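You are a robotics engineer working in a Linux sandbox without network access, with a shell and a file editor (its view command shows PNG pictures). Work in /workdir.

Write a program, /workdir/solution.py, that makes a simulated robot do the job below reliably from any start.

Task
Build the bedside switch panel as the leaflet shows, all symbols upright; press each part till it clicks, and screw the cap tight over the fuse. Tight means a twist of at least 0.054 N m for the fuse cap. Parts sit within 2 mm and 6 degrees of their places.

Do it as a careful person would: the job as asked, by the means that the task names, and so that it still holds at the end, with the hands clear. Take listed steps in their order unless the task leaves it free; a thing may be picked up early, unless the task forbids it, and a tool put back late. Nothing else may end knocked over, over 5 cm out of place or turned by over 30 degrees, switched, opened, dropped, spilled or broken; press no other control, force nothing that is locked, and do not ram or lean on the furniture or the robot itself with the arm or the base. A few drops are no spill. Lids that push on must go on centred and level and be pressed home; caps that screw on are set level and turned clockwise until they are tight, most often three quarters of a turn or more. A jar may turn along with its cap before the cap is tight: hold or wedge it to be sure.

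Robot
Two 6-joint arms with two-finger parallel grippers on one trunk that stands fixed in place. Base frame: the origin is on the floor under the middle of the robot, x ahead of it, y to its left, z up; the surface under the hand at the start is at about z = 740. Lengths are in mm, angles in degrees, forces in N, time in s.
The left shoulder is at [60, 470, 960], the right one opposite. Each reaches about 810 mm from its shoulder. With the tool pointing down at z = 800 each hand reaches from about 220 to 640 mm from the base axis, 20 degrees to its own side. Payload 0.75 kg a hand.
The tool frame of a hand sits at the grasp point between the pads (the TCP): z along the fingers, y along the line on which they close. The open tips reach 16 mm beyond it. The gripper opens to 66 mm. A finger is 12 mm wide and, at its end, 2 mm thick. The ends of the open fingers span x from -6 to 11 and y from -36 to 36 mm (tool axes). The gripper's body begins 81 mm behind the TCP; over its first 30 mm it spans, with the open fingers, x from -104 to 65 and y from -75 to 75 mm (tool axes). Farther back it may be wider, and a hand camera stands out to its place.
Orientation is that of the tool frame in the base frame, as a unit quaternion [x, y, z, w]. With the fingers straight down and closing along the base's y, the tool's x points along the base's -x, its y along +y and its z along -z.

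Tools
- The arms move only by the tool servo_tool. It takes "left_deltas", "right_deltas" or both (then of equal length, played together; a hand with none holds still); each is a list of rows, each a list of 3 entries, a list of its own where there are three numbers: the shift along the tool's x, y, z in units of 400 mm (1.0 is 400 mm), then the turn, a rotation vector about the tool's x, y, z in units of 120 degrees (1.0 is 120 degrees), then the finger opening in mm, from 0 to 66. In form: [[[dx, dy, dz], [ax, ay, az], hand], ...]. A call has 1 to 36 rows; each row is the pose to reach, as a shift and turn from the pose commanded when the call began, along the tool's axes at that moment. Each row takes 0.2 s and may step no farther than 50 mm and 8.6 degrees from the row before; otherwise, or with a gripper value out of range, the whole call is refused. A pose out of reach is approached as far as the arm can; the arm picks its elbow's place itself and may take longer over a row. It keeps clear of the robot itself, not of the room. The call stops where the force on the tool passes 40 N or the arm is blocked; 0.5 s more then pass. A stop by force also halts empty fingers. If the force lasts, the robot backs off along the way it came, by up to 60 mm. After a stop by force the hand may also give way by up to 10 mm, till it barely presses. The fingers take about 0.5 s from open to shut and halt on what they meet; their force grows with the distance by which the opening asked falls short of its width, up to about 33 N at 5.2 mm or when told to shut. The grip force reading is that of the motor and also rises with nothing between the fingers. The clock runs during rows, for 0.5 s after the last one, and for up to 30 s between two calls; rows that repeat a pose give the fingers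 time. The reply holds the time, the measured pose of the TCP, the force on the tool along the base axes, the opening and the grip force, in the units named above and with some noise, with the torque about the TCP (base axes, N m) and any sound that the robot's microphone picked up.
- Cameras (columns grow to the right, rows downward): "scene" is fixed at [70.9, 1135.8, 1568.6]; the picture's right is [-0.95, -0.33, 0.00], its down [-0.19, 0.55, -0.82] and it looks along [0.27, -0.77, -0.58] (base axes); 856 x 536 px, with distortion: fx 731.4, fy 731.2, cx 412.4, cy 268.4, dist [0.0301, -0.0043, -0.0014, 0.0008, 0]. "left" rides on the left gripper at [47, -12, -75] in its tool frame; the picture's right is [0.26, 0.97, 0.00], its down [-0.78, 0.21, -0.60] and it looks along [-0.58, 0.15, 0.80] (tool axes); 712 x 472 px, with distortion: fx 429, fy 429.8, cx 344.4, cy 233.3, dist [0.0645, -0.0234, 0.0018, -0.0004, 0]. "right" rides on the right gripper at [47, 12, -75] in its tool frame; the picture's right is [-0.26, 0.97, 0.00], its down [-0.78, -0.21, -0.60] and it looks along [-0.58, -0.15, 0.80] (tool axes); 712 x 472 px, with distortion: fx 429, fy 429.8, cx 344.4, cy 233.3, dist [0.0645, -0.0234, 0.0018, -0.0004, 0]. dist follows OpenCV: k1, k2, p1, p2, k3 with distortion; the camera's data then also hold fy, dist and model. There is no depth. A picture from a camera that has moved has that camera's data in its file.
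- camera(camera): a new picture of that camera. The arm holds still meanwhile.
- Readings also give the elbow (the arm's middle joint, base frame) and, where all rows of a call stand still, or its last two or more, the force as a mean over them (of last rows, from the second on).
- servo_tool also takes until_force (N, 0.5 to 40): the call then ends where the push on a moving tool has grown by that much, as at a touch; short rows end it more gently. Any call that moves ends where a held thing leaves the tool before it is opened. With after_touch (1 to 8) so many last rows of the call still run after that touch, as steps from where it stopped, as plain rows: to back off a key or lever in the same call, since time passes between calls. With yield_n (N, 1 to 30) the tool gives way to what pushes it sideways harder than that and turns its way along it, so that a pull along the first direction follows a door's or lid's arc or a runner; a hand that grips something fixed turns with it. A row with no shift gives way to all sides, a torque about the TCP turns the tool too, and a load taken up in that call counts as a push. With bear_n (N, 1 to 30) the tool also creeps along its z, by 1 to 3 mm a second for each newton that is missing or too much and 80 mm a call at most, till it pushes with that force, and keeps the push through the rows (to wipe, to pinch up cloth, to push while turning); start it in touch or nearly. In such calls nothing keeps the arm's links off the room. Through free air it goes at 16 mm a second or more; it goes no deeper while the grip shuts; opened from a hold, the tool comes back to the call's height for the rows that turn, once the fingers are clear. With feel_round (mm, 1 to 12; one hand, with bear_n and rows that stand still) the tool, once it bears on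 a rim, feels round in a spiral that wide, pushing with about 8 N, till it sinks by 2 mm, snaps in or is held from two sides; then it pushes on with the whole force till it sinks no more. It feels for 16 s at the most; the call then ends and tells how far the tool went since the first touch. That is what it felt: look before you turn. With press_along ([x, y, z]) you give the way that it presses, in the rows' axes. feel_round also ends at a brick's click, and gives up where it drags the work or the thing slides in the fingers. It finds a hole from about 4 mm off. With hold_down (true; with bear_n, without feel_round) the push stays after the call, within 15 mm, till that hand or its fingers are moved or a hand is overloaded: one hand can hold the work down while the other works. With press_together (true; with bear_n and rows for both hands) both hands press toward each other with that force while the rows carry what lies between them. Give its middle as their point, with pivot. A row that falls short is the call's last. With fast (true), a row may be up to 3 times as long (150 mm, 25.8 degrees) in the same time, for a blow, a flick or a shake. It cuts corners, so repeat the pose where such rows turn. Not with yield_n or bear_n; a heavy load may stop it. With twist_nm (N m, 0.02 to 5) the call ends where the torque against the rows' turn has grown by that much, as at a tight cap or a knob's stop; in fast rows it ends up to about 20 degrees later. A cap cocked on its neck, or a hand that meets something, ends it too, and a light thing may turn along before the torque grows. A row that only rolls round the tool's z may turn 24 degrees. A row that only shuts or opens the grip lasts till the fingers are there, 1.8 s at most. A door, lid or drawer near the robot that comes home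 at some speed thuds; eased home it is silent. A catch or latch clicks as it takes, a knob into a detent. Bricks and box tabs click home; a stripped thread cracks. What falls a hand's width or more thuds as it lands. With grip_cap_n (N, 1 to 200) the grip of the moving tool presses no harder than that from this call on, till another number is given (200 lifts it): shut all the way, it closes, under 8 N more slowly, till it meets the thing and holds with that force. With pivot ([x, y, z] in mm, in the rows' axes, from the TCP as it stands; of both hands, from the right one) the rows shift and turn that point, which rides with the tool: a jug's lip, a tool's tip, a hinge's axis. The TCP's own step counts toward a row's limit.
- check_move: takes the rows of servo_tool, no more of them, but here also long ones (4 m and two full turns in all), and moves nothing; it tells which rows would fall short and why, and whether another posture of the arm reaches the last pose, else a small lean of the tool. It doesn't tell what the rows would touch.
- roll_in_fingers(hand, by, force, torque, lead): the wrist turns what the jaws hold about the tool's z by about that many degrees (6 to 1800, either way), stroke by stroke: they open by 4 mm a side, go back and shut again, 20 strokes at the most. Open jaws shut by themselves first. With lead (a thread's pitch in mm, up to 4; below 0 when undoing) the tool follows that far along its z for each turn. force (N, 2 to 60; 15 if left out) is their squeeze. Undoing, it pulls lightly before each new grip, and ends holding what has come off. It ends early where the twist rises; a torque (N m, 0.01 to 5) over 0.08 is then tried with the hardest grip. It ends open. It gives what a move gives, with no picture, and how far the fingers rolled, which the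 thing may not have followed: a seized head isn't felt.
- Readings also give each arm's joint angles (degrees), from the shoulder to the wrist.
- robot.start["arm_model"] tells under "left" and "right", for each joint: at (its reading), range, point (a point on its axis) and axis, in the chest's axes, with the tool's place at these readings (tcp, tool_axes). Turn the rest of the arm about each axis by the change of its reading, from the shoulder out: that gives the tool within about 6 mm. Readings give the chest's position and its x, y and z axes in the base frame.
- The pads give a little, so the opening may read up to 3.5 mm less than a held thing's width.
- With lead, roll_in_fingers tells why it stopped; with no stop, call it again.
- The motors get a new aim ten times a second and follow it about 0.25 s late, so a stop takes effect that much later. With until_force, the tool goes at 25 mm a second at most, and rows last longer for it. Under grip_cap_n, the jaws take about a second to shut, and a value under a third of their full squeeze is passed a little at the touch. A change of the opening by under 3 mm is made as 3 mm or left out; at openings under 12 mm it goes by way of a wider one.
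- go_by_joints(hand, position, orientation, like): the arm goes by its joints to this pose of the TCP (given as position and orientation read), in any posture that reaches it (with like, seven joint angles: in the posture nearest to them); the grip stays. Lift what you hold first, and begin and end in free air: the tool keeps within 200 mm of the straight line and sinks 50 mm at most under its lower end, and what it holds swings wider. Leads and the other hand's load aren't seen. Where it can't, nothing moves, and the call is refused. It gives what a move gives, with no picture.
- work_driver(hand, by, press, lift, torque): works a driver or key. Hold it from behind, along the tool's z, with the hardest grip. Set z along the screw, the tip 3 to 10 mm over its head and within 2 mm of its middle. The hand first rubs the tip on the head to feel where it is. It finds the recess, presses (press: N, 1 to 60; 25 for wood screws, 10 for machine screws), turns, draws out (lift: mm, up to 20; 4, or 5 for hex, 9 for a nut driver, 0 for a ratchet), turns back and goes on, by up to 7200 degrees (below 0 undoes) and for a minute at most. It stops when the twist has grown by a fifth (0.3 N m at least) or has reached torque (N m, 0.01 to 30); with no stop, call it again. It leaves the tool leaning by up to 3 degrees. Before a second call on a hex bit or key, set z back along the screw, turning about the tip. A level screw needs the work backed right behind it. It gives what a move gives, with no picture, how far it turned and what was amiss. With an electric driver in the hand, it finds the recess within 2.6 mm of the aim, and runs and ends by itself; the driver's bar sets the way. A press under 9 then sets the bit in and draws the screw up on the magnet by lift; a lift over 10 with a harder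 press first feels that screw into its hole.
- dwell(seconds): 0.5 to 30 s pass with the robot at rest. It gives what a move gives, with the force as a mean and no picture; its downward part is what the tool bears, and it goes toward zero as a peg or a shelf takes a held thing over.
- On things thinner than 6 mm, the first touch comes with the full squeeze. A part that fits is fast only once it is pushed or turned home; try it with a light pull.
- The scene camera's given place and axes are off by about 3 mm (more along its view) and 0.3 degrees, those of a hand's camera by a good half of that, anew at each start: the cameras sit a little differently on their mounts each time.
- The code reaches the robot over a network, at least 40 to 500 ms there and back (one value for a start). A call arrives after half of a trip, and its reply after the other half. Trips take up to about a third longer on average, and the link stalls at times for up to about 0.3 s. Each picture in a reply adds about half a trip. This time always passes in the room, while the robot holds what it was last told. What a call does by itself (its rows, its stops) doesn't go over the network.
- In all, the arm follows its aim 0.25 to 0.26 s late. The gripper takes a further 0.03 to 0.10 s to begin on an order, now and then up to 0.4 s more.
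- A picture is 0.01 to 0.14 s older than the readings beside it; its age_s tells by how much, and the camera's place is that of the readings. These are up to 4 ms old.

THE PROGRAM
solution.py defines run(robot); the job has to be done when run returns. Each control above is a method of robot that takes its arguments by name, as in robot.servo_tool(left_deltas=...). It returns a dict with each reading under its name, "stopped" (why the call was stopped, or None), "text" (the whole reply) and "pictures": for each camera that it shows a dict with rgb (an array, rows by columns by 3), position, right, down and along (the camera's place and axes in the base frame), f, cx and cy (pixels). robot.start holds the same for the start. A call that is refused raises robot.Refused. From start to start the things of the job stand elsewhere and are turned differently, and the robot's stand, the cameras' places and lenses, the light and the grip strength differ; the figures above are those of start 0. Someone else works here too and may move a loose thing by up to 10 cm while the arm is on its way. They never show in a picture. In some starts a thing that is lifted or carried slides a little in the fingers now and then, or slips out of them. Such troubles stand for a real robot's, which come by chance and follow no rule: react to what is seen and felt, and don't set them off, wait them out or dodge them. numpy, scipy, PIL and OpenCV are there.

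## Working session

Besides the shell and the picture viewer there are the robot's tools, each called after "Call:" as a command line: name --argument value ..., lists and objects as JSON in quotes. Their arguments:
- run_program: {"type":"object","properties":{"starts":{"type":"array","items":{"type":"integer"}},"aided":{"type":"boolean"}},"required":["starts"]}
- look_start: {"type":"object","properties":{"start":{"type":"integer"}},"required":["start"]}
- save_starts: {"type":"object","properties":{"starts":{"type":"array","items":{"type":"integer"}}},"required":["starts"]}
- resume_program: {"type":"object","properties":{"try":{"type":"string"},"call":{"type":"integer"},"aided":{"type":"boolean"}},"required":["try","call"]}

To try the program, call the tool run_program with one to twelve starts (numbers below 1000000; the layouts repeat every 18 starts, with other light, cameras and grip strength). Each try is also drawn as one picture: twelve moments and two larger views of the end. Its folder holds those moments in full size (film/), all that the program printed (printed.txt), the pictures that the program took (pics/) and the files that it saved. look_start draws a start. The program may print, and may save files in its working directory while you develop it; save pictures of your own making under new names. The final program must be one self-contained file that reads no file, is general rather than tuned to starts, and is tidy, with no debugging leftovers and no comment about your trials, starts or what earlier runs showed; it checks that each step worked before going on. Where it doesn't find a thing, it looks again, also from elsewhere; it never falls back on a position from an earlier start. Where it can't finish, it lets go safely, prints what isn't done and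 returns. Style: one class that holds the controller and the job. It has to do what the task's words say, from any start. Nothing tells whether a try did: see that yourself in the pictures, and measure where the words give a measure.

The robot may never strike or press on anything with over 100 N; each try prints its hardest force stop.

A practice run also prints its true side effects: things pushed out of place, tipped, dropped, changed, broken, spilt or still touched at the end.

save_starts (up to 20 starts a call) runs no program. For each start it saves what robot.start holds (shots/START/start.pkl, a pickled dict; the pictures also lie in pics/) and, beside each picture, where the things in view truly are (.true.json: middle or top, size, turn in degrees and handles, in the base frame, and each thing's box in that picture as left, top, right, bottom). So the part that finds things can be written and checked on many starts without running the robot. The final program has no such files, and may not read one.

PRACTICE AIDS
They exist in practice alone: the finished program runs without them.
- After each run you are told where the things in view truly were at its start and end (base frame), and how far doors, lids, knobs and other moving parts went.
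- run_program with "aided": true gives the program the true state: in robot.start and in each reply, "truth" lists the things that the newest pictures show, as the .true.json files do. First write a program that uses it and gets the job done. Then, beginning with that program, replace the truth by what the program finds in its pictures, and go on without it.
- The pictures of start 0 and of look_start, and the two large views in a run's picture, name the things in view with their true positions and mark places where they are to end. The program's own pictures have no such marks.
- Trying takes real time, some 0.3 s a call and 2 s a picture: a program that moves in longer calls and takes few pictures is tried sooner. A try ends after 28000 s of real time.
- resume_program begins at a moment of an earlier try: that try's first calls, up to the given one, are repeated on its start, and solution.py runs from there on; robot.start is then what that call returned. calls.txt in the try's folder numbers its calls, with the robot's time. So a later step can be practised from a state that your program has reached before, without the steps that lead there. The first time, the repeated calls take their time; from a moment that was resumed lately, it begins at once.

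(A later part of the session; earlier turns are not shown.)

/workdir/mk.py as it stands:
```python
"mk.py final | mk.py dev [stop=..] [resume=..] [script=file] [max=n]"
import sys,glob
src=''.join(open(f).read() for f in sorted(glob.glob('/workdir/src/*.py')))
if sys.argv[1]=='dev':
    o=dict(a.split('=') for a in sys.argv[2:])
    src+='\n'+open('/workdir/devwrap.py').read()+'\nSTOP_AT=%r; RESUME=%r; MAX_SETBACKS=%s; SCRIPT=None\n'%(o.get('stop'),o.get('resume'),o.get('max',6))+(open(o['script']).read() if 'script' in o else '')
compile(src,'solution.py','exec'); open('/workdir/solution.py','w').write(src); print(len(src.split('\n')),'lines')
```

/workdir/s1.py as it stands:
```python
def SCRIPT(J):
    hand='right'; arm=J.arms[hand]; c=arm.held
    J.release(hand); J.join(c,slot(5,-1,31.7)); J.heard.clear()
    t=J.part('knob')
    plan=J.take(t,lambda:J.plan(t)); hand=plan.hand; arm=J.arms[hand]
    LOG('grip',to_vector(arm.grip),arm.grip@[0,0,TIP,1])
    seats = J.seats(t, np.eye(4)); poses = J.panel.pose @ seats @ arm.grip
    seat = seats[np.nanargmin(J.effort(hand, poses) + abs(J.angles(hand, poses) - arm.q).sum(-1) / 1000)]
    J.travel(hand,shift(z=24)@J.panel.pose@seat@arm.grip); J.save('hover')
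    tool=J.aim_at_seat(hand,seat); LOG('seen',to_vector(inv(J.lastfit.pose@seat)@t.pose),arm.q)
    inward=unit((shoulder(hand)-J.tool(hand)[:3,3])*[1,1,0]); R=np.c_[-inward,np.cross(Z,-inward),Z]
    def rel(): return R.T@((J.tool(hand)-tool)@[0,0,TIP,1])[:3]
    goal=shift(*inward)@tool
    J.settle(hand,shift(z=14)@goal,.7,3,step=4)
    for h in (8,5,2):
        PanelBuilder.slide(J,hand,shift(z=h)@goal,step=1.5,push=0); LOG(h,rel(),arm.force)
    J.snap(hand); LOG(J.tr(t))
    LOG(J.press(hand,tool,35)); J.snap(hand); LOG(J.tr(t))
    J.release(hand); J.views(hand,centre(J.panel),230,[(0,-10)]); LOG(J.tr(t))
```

```bash
cd /workdir; sed -i "s/c=arm.held/c=J.part('cap')/" s1.py; python3 mk.py dev resume=038_start0/ck_1142.pkl script=s1.py
```

```text
1588 lines
```

Call:
resume_program --try "038_start0" --call 1142 --aided true

```text
start 0: the program ran to its end; ended at 2111 s after 28 calls; force stops 0; side effects: none; picture: runs/040_start0/film.png
truly, at the start (base frame, mm): switch panel base middle [566.0, 102.0, 766.0], turned -100.0 degrees; fuse middle [440.0, -208.0, 756.0], turned -90.0 degrees; grid frame middle [620.0, 347.0, 745.0], turned 82.0 degrees; light switch middle [448.0, 296.0, 751.0], turned 116.0 degrees; light switch middle [478.0, -90.0, 751.0], turned -23.0 degrees; lamp switch middle [363.0, 426.0, 751.0], turned -50.0 degrees; cooling switch middle [443.0, 369.0, 751.0], turned -157.0 degrees; fan regulator middle [380.0, -105.0, 761.0], turned -169.0 degrees; socket module middle [401.0, 129.0, 755.0], turned -27.0 degrees; charger module middle [412.0, -307.0, 751.0], turned 31.0 degrees; privacy switch middle [437.0, 455.0, 751.0], turned 90.0 degrees; housekeeping switch middle [373.0, 18.0, 751.0],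 turned 93.0 degrees; fuse holder middle [321.0, 174.0, 751.0], turned -169.0 degrees; fuse cap middle [300.0, -131.0, 749.0], turned -77.0 degrees; cover plate middle [613.0, -189.0, 745.0], turned 89.0 degrees; regulator knob middle [486.0, -315.0, 747.0], turned 172.0 degrees
truly, at the end (base frame, mm): switch panel base middle [390.0, 13.0, 766.0], turned -102.0 degrees; grid frame middle [390.0, 13.0, 793.0], turned -102.0 degrees; light switch middle [431.0, 39.0, 795.0], turned -102.0 degrees; light switch middle [436.0, 61.0, 795.0], turned -102.0 degrees; lamp switch middle [427.0, 17.0, 795.0], turned -101.0 degrees; cooling switch middle [422.0, -6.0, 795.0], turned -101.0 degrees; fan regulator middle [415.0, -39.0, 798.0], turned -102.0 degrees; socket module middle [365.0, 64.0, 793.0], turned -102.0 degrees; charger module middle [358.0, 31.0, 793.0], turned -102.0 degrees; privacy switch middle [354.0, 9.0, 795.0], turned -101.0 degrees; housekeeping switch middle [349.0, -13.0, 795.0], turned -102.0 degrees; fuse holder middle [344.0, -35.0, 795.0], turned -102.0 degrees; fuse cap middle [344.0, -35.0, 818.0], turned 124.0 degrees; cover plate middle [390.0, 13.0, 799.0], turned 78.0 degrees; regulator knob middle [415.0, -39.0, 816.0], turned -118.0 degrees; pickle pot middle [424.0, 567.0, 759.0], turned -90.0 degrees
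```

```bash
cd /workdir; cat runs/040_start0/log.txt | cut -c1-200; ls runs/040_start0/d
```

```text
#1144 ==== take knob real 3 sim 2069
#1144   plan knob right lean 12 q [26.0 36.0 99.0 -18.0 42.0 90.0] -> None 0.1s
#1146   find knob True [481.6 -315.8 -0.0] y-3.7 t0.0
#1146   observe knob True 0.60/48 [481.6 -315.8 -0.0] y-3.7 t0.0 known moved 0.2 18.4 | true knob d=[-4.4 -0.8 0.5] y172 t0 z740.0
#1146   plan knob right lean 12 q [26.0 36.0 99.0 -18.0 41.0 86.0] -> None 0.0s
#1151 grip [3.0 1.8 20.9 170.1 46.1 -17.5] [0.2 0.2 5.3 1.0]
#1152 ==== hover real 14 sim 2085
#1153   hold knob w 22.2 0.64/30 [1.5 0.2 -1.0 0.9 0.3 -2.8] | true knob d=[-3.3 -1.6 -0.6] y-120 t0 z831.0
#1153   aim 0.82/246 panel moved [-1.1 0.1 0.6 0.1 0.1 -0.1]
#1153 seen [4.7 -0.3 21.1 -1.2 -0.6 -1.9] [54.5 39.4 71.4 -8.8 58.5 37.9]
#1154     slide push 0.0 miss [-1.1 -1.0 -0.8] F [-6.6 -8.0 0.0] w 22.2
#1155     slide push 0.0 miss [-0.9 -0.9 -0.7] F [-5.5 -7.6 1.3] w 22.2
#1156     slide push 0.0 miss [-0.3 1.0 0.8] F [-3.5 -5.2 1.0] w 22.2
#1157 8 [-0.1 -0.4 9.7] [0.5 1.7 6.6]
#1158 5 [0.6 -0.5 7.2] [1.8 2.3 2.5]
#1159 2 [0.5 -0.5 3.1] [0.0 0.3 3.7]
#1160 | true knob d=[-8.3 0.4 17.4] y-118 t1 z812.0
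#1161     slide push 2.0 miss [0.8 -0.0 0.7] F [-4.8 -7.7 3.7] w 22.2
#1162     slide push 9.0 miss [1.0 0.3 0.4] F [4.4 6.4 8.2] w 22.2
#1163     slide push 16.0 miss [0.9 -0.2 0.2] F [1.4 1.1 14.6] w 22.2
#1164     heard: snap
#1164     slide push 23.0 miss [1.2 0.2 -1.0] F [-2.2 -4.2 22.7] w 22.2
#1165 True
#1166 | true knob d=[-8.3 -0.6 21.4] y-118 t1 z809.0
#1170 | true knob d=[-8.3 0.4 21.4] y-118 t0 z809.0
#1170 ==== end real 46 sim 2110
1146.pkl
1146.png
1153.pkl
1153.png
1160.pkl
1160.png
1166.pkl
1166.png
1170.pkl
1170.png
```

View /workdir/runs/040_start0/film.png

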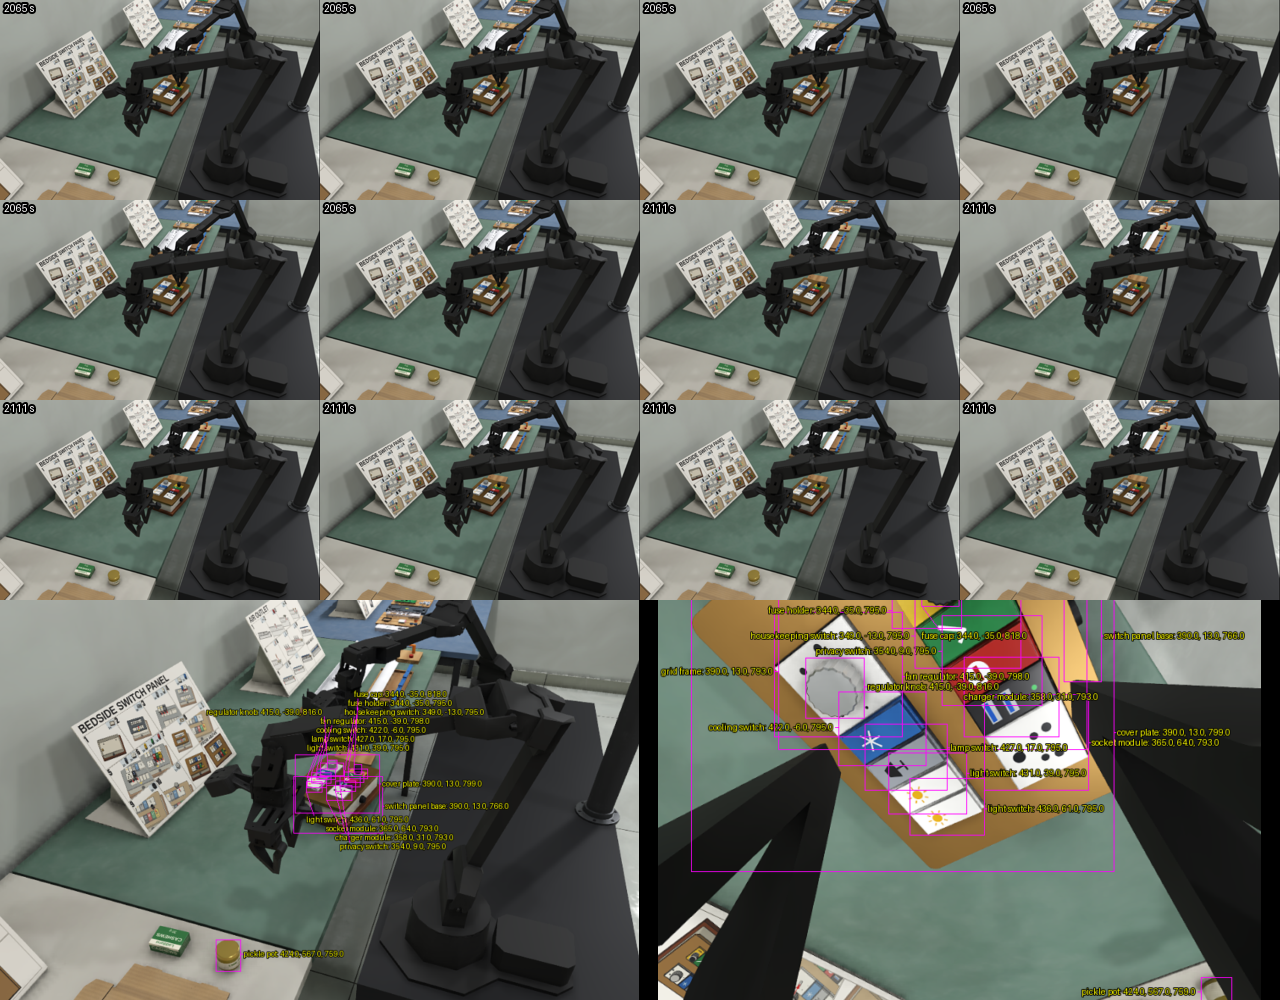

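```bash
cd /workdir; python3 - <<'E'
import cv2
a=cv2.imread('runs/040_start0/d/1170.png'); b=cv2.imread('runs/040_start0/d/1153.png')
import numpy as np
a=cv2.resize(a[0:260,80:480],None,fx=2.2,fy=2.2,interpolation=cv2.INTER_CUBIC); b=cv2.resize(b[60:320,150:550],None,fx=2.2,fy=2.2,interpolation=cv2.INTER_CUBIC)
cv2.imwrite('v/m.png',np.hstack([a,b]))
E
ls v | head -100; ls runs
```

```text
163.png
167.png
174.png
176.png
180.png
216.png
224.png
231.png
239.png
270.png
315.png
736.png
745.png
769.png
774.png
777.png
780.png
a.png
a00.png
a01.png
a80.png
a81.png
b.png
built.py
cal0.pkl
cal1.pkl
cal2.pkl
cal3.pkl
cal4.pkl
cal5.pkl
cal6.pkl
cal7.pkl
cal8.pkl
m.png
o1.txt
o2.txt
s00.png
s01.png
s02.png
s03.png
002_start1
003_start1
004_start10
005_start10
006_start10
007_start10
008_start10
009_start10
009_start4
010_start10
011_start0
011_start1
011_start2
011_start3
011_start4
011_start5
011_start6
011_start7
011_start8
012_start10
013_start10
014_start10
015_start10
016_start0
016_start10
017_start10
018_start10
019_start0
019_start10
019_start8
020_start0
020_start8
021_start0
022_start0
023_start0
024_start0
025_start0
026_start0
027_start0
028_start0
029_start0
030_start0
031_start0
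032_start0
033_start0
034_start0
035_start0
036_start0
037_start0
038_start0
039_start0
040_start0
```

View /workdir/v/m.png

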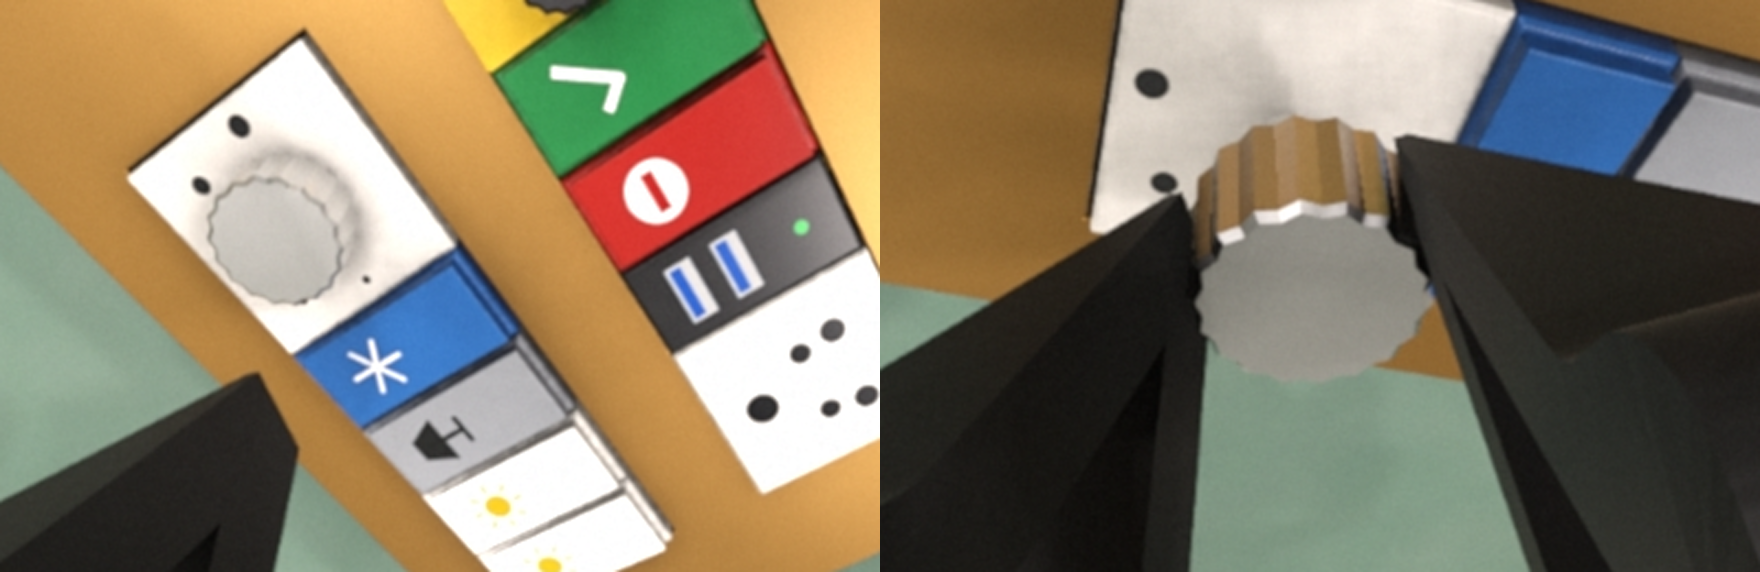

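```bash
cd /workdir; ls runs/038_start0 | head -20; for r in 036 037 038; do echo == $r; f=$(ls runs/${r}_start0/*.py 2>/dev/null | head -1); [ -n "$f" ] && sed -n '/^def SCRIPT/,$p' $f; done; cat runs/*/log.txt | grep -o "heard.*" | sort | uniq -c;  cat runs/*/log.txt | grep -o "STOPPED.*" | cut -c1-60| sort | uniq -c; cut -c1-150 runs/038_start0/log.txt | head -70
```

```text
calls.txt
ck_1142.pkl
d
film
film.png
log.txt
pics
printed.txt
solution.py
== 036
def SCRIPT(J):
    hand='right'; arm=J.arms[hand]; t=arm.held
    J.heard.clear()
    tool=J.tool(hand)
    def tq():
        v=[]
        for i in range(3): J.send(hand,[arm.aim]); v.append(J.tool(hand)[:3,2]@J.reply[hand+'_wrist_torque'])
        return ' '.join('%.2f'%x for x in v)
    def cap():
        J.snap(hand); x=[x for x in SPY.truth if x['name']=='fuse cap'][0]; b=[x for x in SPY.truth if x['name']=='fuse holder']
        return x['yaw'],x['centre'],x['foot_top_z'],x['tilt'],b and b[0]['yaw']
    def roll(a,b,**k): return J.follow(hand,J.angles(hand,tool@turn('z',np.linspace(a,b,int(abs(b-a)/8)+2))),**k)
    a=0; total=0
    for lap in range(3):
        while a<150:
            roll(a,a+50,push=-3*Z); a+=50; total+=50
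            LOG(total,'q6 %.0f'%arm.q[5],'tq',tq(),'F',arm.force,'w',arm.width,cap())
        if J.heard: break
        held=arm.held; arm.held=None; J.fingers(hand,26)
        roll(a,-110); roll(-110,-100); a=-100; LOG('free fwd tq',tq())
        J.settle(hand,tool@turn('z',a),.7,3); J.fingers(hand,0); arm.held=held
== 037
def SCRIPT(J):
    hand='right'; arm=J.arms[hand]; t=arm.held
    J.heard.clear()
    tool=J.tool(hand)@turn('z',100)
    def tq():
        v=[]
        for i in range(2): J.send(hand,[arm.aim]); v.append(J.tool(hand)[:3,2]@J.reply[hand+'_wrist_torque'])
        return ' '.join('%.2f'%x for x in v)
    def cap():
        J.snap(hand); x=[x for x in SPY.truth if x['name']=='fuse cap'][0]; b=[x for x in SPY.truth if x['name']=='fuse holder']
        return x['yaw'],x['centre'],x['foot_top_z'],x['tilt'],b and b[0]['yaw']
    def roll(a,b,**k): return J.follow(hand,J.angles(hand,tool@turn('z',np.linspace(a,b,int(abs(b-a)/8)+2))),**k)
    a=-100; total=650
    for lap in range(3):
        while a<150:
            J.save('turn %d'%total); roll(a,a+50,push=-3*Z); a+=50; total+=50
            LOG(total,'q6 %.0f'%arm.q[5],'tq',tq(),'F',arm.force,'w',arm.width,cap())
            if J.heard: return
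        held=arm.held; arm.held=None; J.fingers(hand,26)
        roll(a,-110); roll(-110,-100); a=-100
        J.settle(hand,tool@turn('z',a),.7,3); J.fingers(hand,0); arm.held=held
== 038
def SCRIPT(J):
    hand='right'; arm=J.arms[hand]; t=arm.held
    J.heard.clear()
    tool=J.tool(hand)
    def tq():
        v=[J.tool(hand)[:3,2]@J.reply[hand+'_wrist_torque']]
        for i in range(3): J.send(hand,[arm.aim]); v.append(J.tool(hand)[:3,2]@J.reply[hand+'_wrist_torque'])
        return '%.3f'%np.mean(v)
    def cap():
        J.snap(hand); x=[x for x in SPY.truth if x['name']=='fuse cap'][0]; b=[x for x in SPY.truth if x['name']=='fuse holder']
        return x['yaw'],x['centre'],x['foot_top_z'],x['tilt'],b and b[0]['yaw']
    def roll(a,**k): return J.send(hand,[arm.aim@turn('z',a)],**k)
    for a in (15,10,5,5,5,5,5,5):
        roll(a); LOG('q6 %.0f'%arm.q[5],'tq',tq(),'w',arm.width,cap())
    held=arm.held; arm.held=None; J.fingers(hand,26); LOG('open',tq(),cap())
    roll(5); LOG('free fwd',tq()); roll(-30); LOG('free back',tq())
    J.fingers(hand,0); LOG('shut',tq(),cap())
    for a in (-1,-1,-2,-3,-5,-5,-10):
        roll(a); LOG('q6 %.0f'%arm.q[5],'tq',tq(),'w',arm.width,cap())
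    LOG(J.reply['text'])
      1 heard', 'stopped in row 2 (left hand)', 'truth', 'pictures']
      1 heard.clear()
     27 heard: snap
      3 STOPPED stopped in row 1 (left hand): the force on the tool 
      1 STOPPED stopped in row 1 (right hand): the force on the tool
      1 STOPPED stopped in row 11 (right hand): the held thing left 
      4 STOPPED stopped in row 2 (left hand): it sank and bears agai
      1 STOPPED stopped in row 4 (left hand): the force on the tool 
      1 STOPPED stopped in row 5 (right hand): the held thing left t
      1 STOPPED stopped in row 7 (left hand): the force on the tool 
      1 STOPPED the twist at the wrist rose to the torque asked for
#1054 q6 108 tq -0.057 w 16.3 (146.0, [344.0, -35.0, 818.0], [809.0, 828.0], 0, -102.0)
#1059 q6 118 tq 0.008 w 16.2 (135.0, [344.0, -35.0, 818.0], [809.0, 828.0], 0, -102.0)
#1064 q6 123 tq -0.033 w 16.2 (130.0, [344.0, -35.0, 818.0], [808.0, 828.0], 0, -102.0)
#1069 q6 128 tq -0.026 w 16.2 (125.0, [344.0, -35.0, 818.0], [808.0, 828.0], 0, -102.0)
#1074 q6 132 tq -0.120 w 16.2 (121.0, [344.0, -35.0, 818.0], [808.0, 828.0], 0, -102.0)
#1079 q6 137 tq -0.112 w 16.2 (117.0, [344.0, -35.0, 818.0], [808.0, 828.0], 0, -102.0)
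#1084 q6 142 tq -0.134 w 16.2 (112.0, [344.0, -36.0, 818.0], [808.0, 827.0], 0, -102.0)
#1089 q6 147 tq -0.117 w 16.3 (108.0, [344.0, -36.0, 818.0], [808.0, 827.0], 0, -102.0)
#1094 open -0.065 (108.0, [344.0, -36.0, 818.0], [808.0, 827.0], 0, -102.0)
#1098 free fwd 0.003
#1102 free back 0.059
#1107 shut -0.006 (109.0, [344.0, -35.0, 818.0], [808.0, 827.0], 0, -102.0)
#1112 q6 123 tq 0.061 w 16.3 (108.0, [344.0, -35.0, 818.0], [808.0, 827.0], 0, -102.0)
#1117 q6 122 tq 0.032 w 16.3 (108.0, [344.0, -35.0, 818.0], [808.0, 827.0], 1, -102.0)
#1122 q6 120 tq 0.045 w 16.2 (108.0, [344.0, -35.0, 818.0], [808.0, 827.0], 1, -102.0)
#1127 q6 117 tq 0.043 w 16.3 (109.0, [344.0, -35.0, 818.0], [808.0, 827.0], 0, -102.0)
#1132 q6 113 tq 0.037 w 16.2 (112.0, [344.0, -35.0, 818.0], [808.0, 827.0], 0, -102.0)
#1137 q6 107 tq 0.025 w 16.2 (116.0, [344.0, -35.0, 818.0], [808.0, 827.0], 0, -102.0)
#1142 q6 97 tq 0.069 w 16.2 (124.0, [344.0, -35.0, 818.0], [808.0, 828.0], 0, -102.0)
#1142 time_s: 2065.0
left_position: [329.7, 524.2, 996.6]
left_orientation: [-0.019, 1.0, 0.018, 0.002]
left_contact_force: [-0.2, -0.2, -0.3]
left_mean force: [0.07, -0.01, -0.1]
left_wrist_torque: [-0.02, 0.02, 0.02]
left_gripper_width: 65.9
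left_grip_force: 0.1
left_joint angles: [-9.9, -14.8, 0.0, 118.1, -2.1, 76.2, -7.3]
left_elbow: [41.0, 467.0, 1265.0]
right_position: [340.6, -29.2, 839.4]
right_orientation: [0.329, 0.944, 0.018, 0.011]
right_contact_force: [-2.9, -4.5, 0.9]
right_mean force: [-2.89, -3.51, -0.16]
right_wrist_torque: [0.23, 0.01, -0.05]
right_gripper_width: 16.2
right_grip_force: 33.0
right_joint angles: [57.8, 39.6, 0.0, 72.7, -0.8, 65.4, 96.4]
right_elbow: [186.0, -268.9, 1153.1]
right joints allow a turn about the tool's z of: [70.0, -270.0]
chest position: [0.1, -0.1, 959.9]
chest axes: [[1.0, 0.0, 0.0], [0.0, 1.0, 0.0], [0.0, 0.0, 1.0]]
#1142 ==== end real 147 sim 2065
```

```bash
cd /workdir; for r in 036 037 039; do echo == $r; cut -c1-150 runs/${r}_start0/log.txt | head -60; done;  sed -n '/^def SCRIPT/,$p' runs/039_start0/solution.py | head -20
```

```text
== 036
#943 50 q6 43 tq -0.01 -0.01 0.01 F [-1.2 -1.8 1.1] w 16.2 (-122.0, [344.0, -36.0, 821.0], [812.0, 831.0], 0, -102.0)
#948 100 q6 93 tq -0.02 -0.03 -0.01 F [-2.3 -5.0 2.4] w 16.2 (-171.0, [344.0, -36.0, 821.0], [812.0, 831.0], 0, -102.0)
#953 150 q6 143 tq -0.03 -0.04 -0.00 F [0.3 0.6 0.1] w 16.2 (138.0, [344.0, -35.0, 821.0], [811.0, 831.0], 0, -102.0)
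#959 free fwd tq -0.04 -0.04 -0.05
#968 200 q6 -57 tq -0.04 -0.03 -0.02 F [0.7 1.1 1.5] w 16.3 (92.0, [344.0, -35.0, 821.0], [811.0, 830.0], 1, -102.0)
#973 250 q6 -6 tq -0.01 0.00 -0.01 F [-5.3 -7.8 5.8] w 16.3 (42.0, [344.0, -35.0, 821.0], [811.0, 830.0], 0, -102.0)
#978 300 q6 43 tq -0.01 -0.05 -0.01 F [2.6 5.6 -0.5] w 16.3 (-8.0, [344.0, -36.0, 820.0], [811.0, 830.0], 0, -102.0)
#983 350 q6 93 tq -0.03 -0.04 -0.04 F [-4.4 -6.6 8.5] w 16.3 (-56.0, [344.0, -36.0, 820.0], [811.0, 830.0], 0, -102.0)
#988 400 q6 143 tq -0.02 -0.03 -0.03 F [0.0 1.9 -0.1] w 16.3 (-105.0, [345.0, -34.0, 820.0], [810.0, 830.0], 0, -102.0)
#994 free fwd tq 0.01 0.04 0.02
#1003 450 q6 -57 tq -0.04 -0.02 -0.00 F [4.0 6.1 -0.5] w 16.5 (-155.0, [345.0, -35.0, 820.0], [810.0, 829.0], 1, -102.0)
#1008 500 q6 -7 tq -0.00 -0.01 -0.02 F [-4.3 -7.0 8.4] w 16.5 (155.0, [345.0, -34.0, 820.0], [810.0, 829.0], 0, -102.0)
#1013 550 q6 43 tq -0.00 0.02 -0.03 F [2.5 4.2 -0.6] w 16.5 (105.0, [345.0, -35.0, 819.0], [810.0, 829.0], 1, -102.0)
#1018 600 q6 93 tq 0.01 0.01 -0.03 F [-0.6 0.1 1.3] w 16.5 (55.0, [345.0, -35.0, 819.0], [810.0, 829.0], 1, -102.0)
#1023 650 q6 143 tq -0.01 0.03 0.02 F [-1.3 -2.1 2.7] w 16.5 (6.0, [345.0, -35.0, 819.0], [809.0, 829.0], 1, -102.0)
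#1029 free fwd tq -0.04 -0.00 -0.01
#1033 ==== end real 184 sim 1933
== 037
#1037 700 q6 -57 tq -0.01 -0.04 F [-1.2 -1.9 2.0] w 16.3 (-44.0, [345.0, -34.0, 819.0], [809.0, 828.0], 1, -102.0)
#1037 ==== turn 700 real 8 sim 1938
#1041 750 q6 -7 tq -0.03 -0.01 F [-2.2 -4.4 2.3] w 16.3 (-97.0, [345.0, -34.0, 819.0], [809.0, 828.0], 0, -102.0)
#1041 ==== turn 750 real 18 sim 1944
#1045 800 q6 43 tq -0.05 -0.03 F [-4.8 -8.8 -1.7] w 16.3 (-148.0, [345.0, -34.0, 818.0], [809.0, 828.0], 0, -102.0)
#1045 ==== turn 800 real 28 sim 1950
#1049 850 q6 93 tq -0.00 0.01 F [3.4 5.0 -1.7] w 16.3 (162.0, [345.0, -34.0, 818.0], [809.0, 828.0], 0, -102.0)
#1049 ==== turn 850 real 37 sim 1956
#1053 900 q6 143 tq -0.12 -0.13 F [-0.8 0.0 1.0] w 16.3 (112.0, [344.0, -35.0, 818.0], [808.0, 827.0], 0, -102.0)
#1059 ==== turn 900 real 56 sim 1978
#1063 950 q6 -58 tq -0.17 -0.18 F [-0.7 -3.3 4.4] w 14.1 (107.0, [345.0, -32.0, 818.0], [808.0, 827.0], 0, -102.0)
#1063 ==== turn 950 real 64 sim 1983
#1064    STOPPED stopped in row 5 (right hand): the held thing left the tool; the commanded pose is now the measured one
#1064 CRASH Traceback (most recent call last):
  File "solution.py", line 1562, in run
    if SCRIPT: SCRIPT(J)
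               ~~~~~~^^^
  File "solution.py", line 1584, in SCRIPT
    J.save('turn %d'%total); roll(a,a+50,push=-3*Z); a+=50; total+=50
                             ~~~~^^^^^^^^^^^^^^^^^^
  File "solution.py", line 1580, in roll
    def roll(a,b,**k): return J.follow(hand,J.angles(hand,tool@turn('z',np.linspace(a,b,int(abs(b-a)/8)+2))),**k)
                              ~~~~~~~~^^^^^^^^^^^^^^^^^^^^^^^^^^^^^^^^^^^^^^^^^^^^^^^^^^^^^^^^^^^^^^^^^^^^^^^^^^^
  File "solution.py", line 605, in follow
    if not self.send(hand, aims, opening, **options):
           ~~~~~~~~~^^^^^^^^^^^^^^^^^^^^^^^^^^^^^^^^
  File "solution.py", line 586, in send
    raise Setback('it slipped out of the fingers')
<run_path>.Setback: it slipped out of the fingers

#1064 ==== end real 67 sim 1986
== 039
#1144 CRASH Traceback (most recent call last):
  File "solution.py", line 1562, in run
    if SCRIPT: SCRIPT(J)
               ~~~~~~^^^
  File "solution.py", line 1571, in SCRIPT
    J.release(hand); J.join(c,slot(5,-1,31.7)); J.heard.clear()
                     ~~~~~~^^^^^^^^^^^^^^^^^^^
  File "solution.py", line 1403, in join
    thing.fitted = True
    ^^^^^^^^^^^^
AttributeError: 'NoneType' object has no attribute 'fitted' and no __dict__ for setting new attributes

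#1144 ==== end real 3 sim 2069
def SCRIPT(J):
    hand='right'; arm=J.arms[hand]; c=arm.held
    J.release(hand); J.join(c,slot(5,-1,31.7)); J.heard.clear()
    t=J.part('knob')
    plan=J.take(t,lambda:J.plan(t)); hand=plan.hand; arm=J.arms[hand]
    LOG('grip',to_vector(arm.grip),arm.grip@[0,0,TIP,1])
    seats = J.seats(t, np.eye(4)); poses = J.panel.pose @ seats @ arm.grip
    seat = seats[np.nanargmin(J.effort(hand, poses) + abs(J.angles(hand, poses) - arm.q).sum(-1) / 1000)]
    J.travel(hand,shift(z=24)@J.panel.pose@seat@arm.grip); J.save('hover')
    tool=J.aim_at_seat(hand,seat); LOG('seen',to_vector(inv(J.lastfit.pose@seat)@t.pose),arm.q)
    inward=unit((shoulder(hand)-J.tool(hand)[:3,3])*[1,1,0]); R=np.c_[-inward,np.cross(Z,-inward),Z]
    def rel(): return R.T@((J.tool(hand)-tool)@[0,0,TIP,1])[:3]
    goal=shift(*inward)@tool
    J.settle(hand,shift(z=14)@goal,.7,3,step=4)
    for h in (8,5,2):
        PanelBuilder.slide(J,hand,shift(z=h)@goal,step=1.5,push=0); LOG(h,rel(),arm.force)
    J.snap(hand); LOG(J.tr(t))
    LOG(J.press(hand,tool,35)); J.snap(hand); LOG(J.tr(t))
    J.release(hand); J.views(hand,centre(J.panel),230,[(0,-10)]); LOG(J.tr(t))
```

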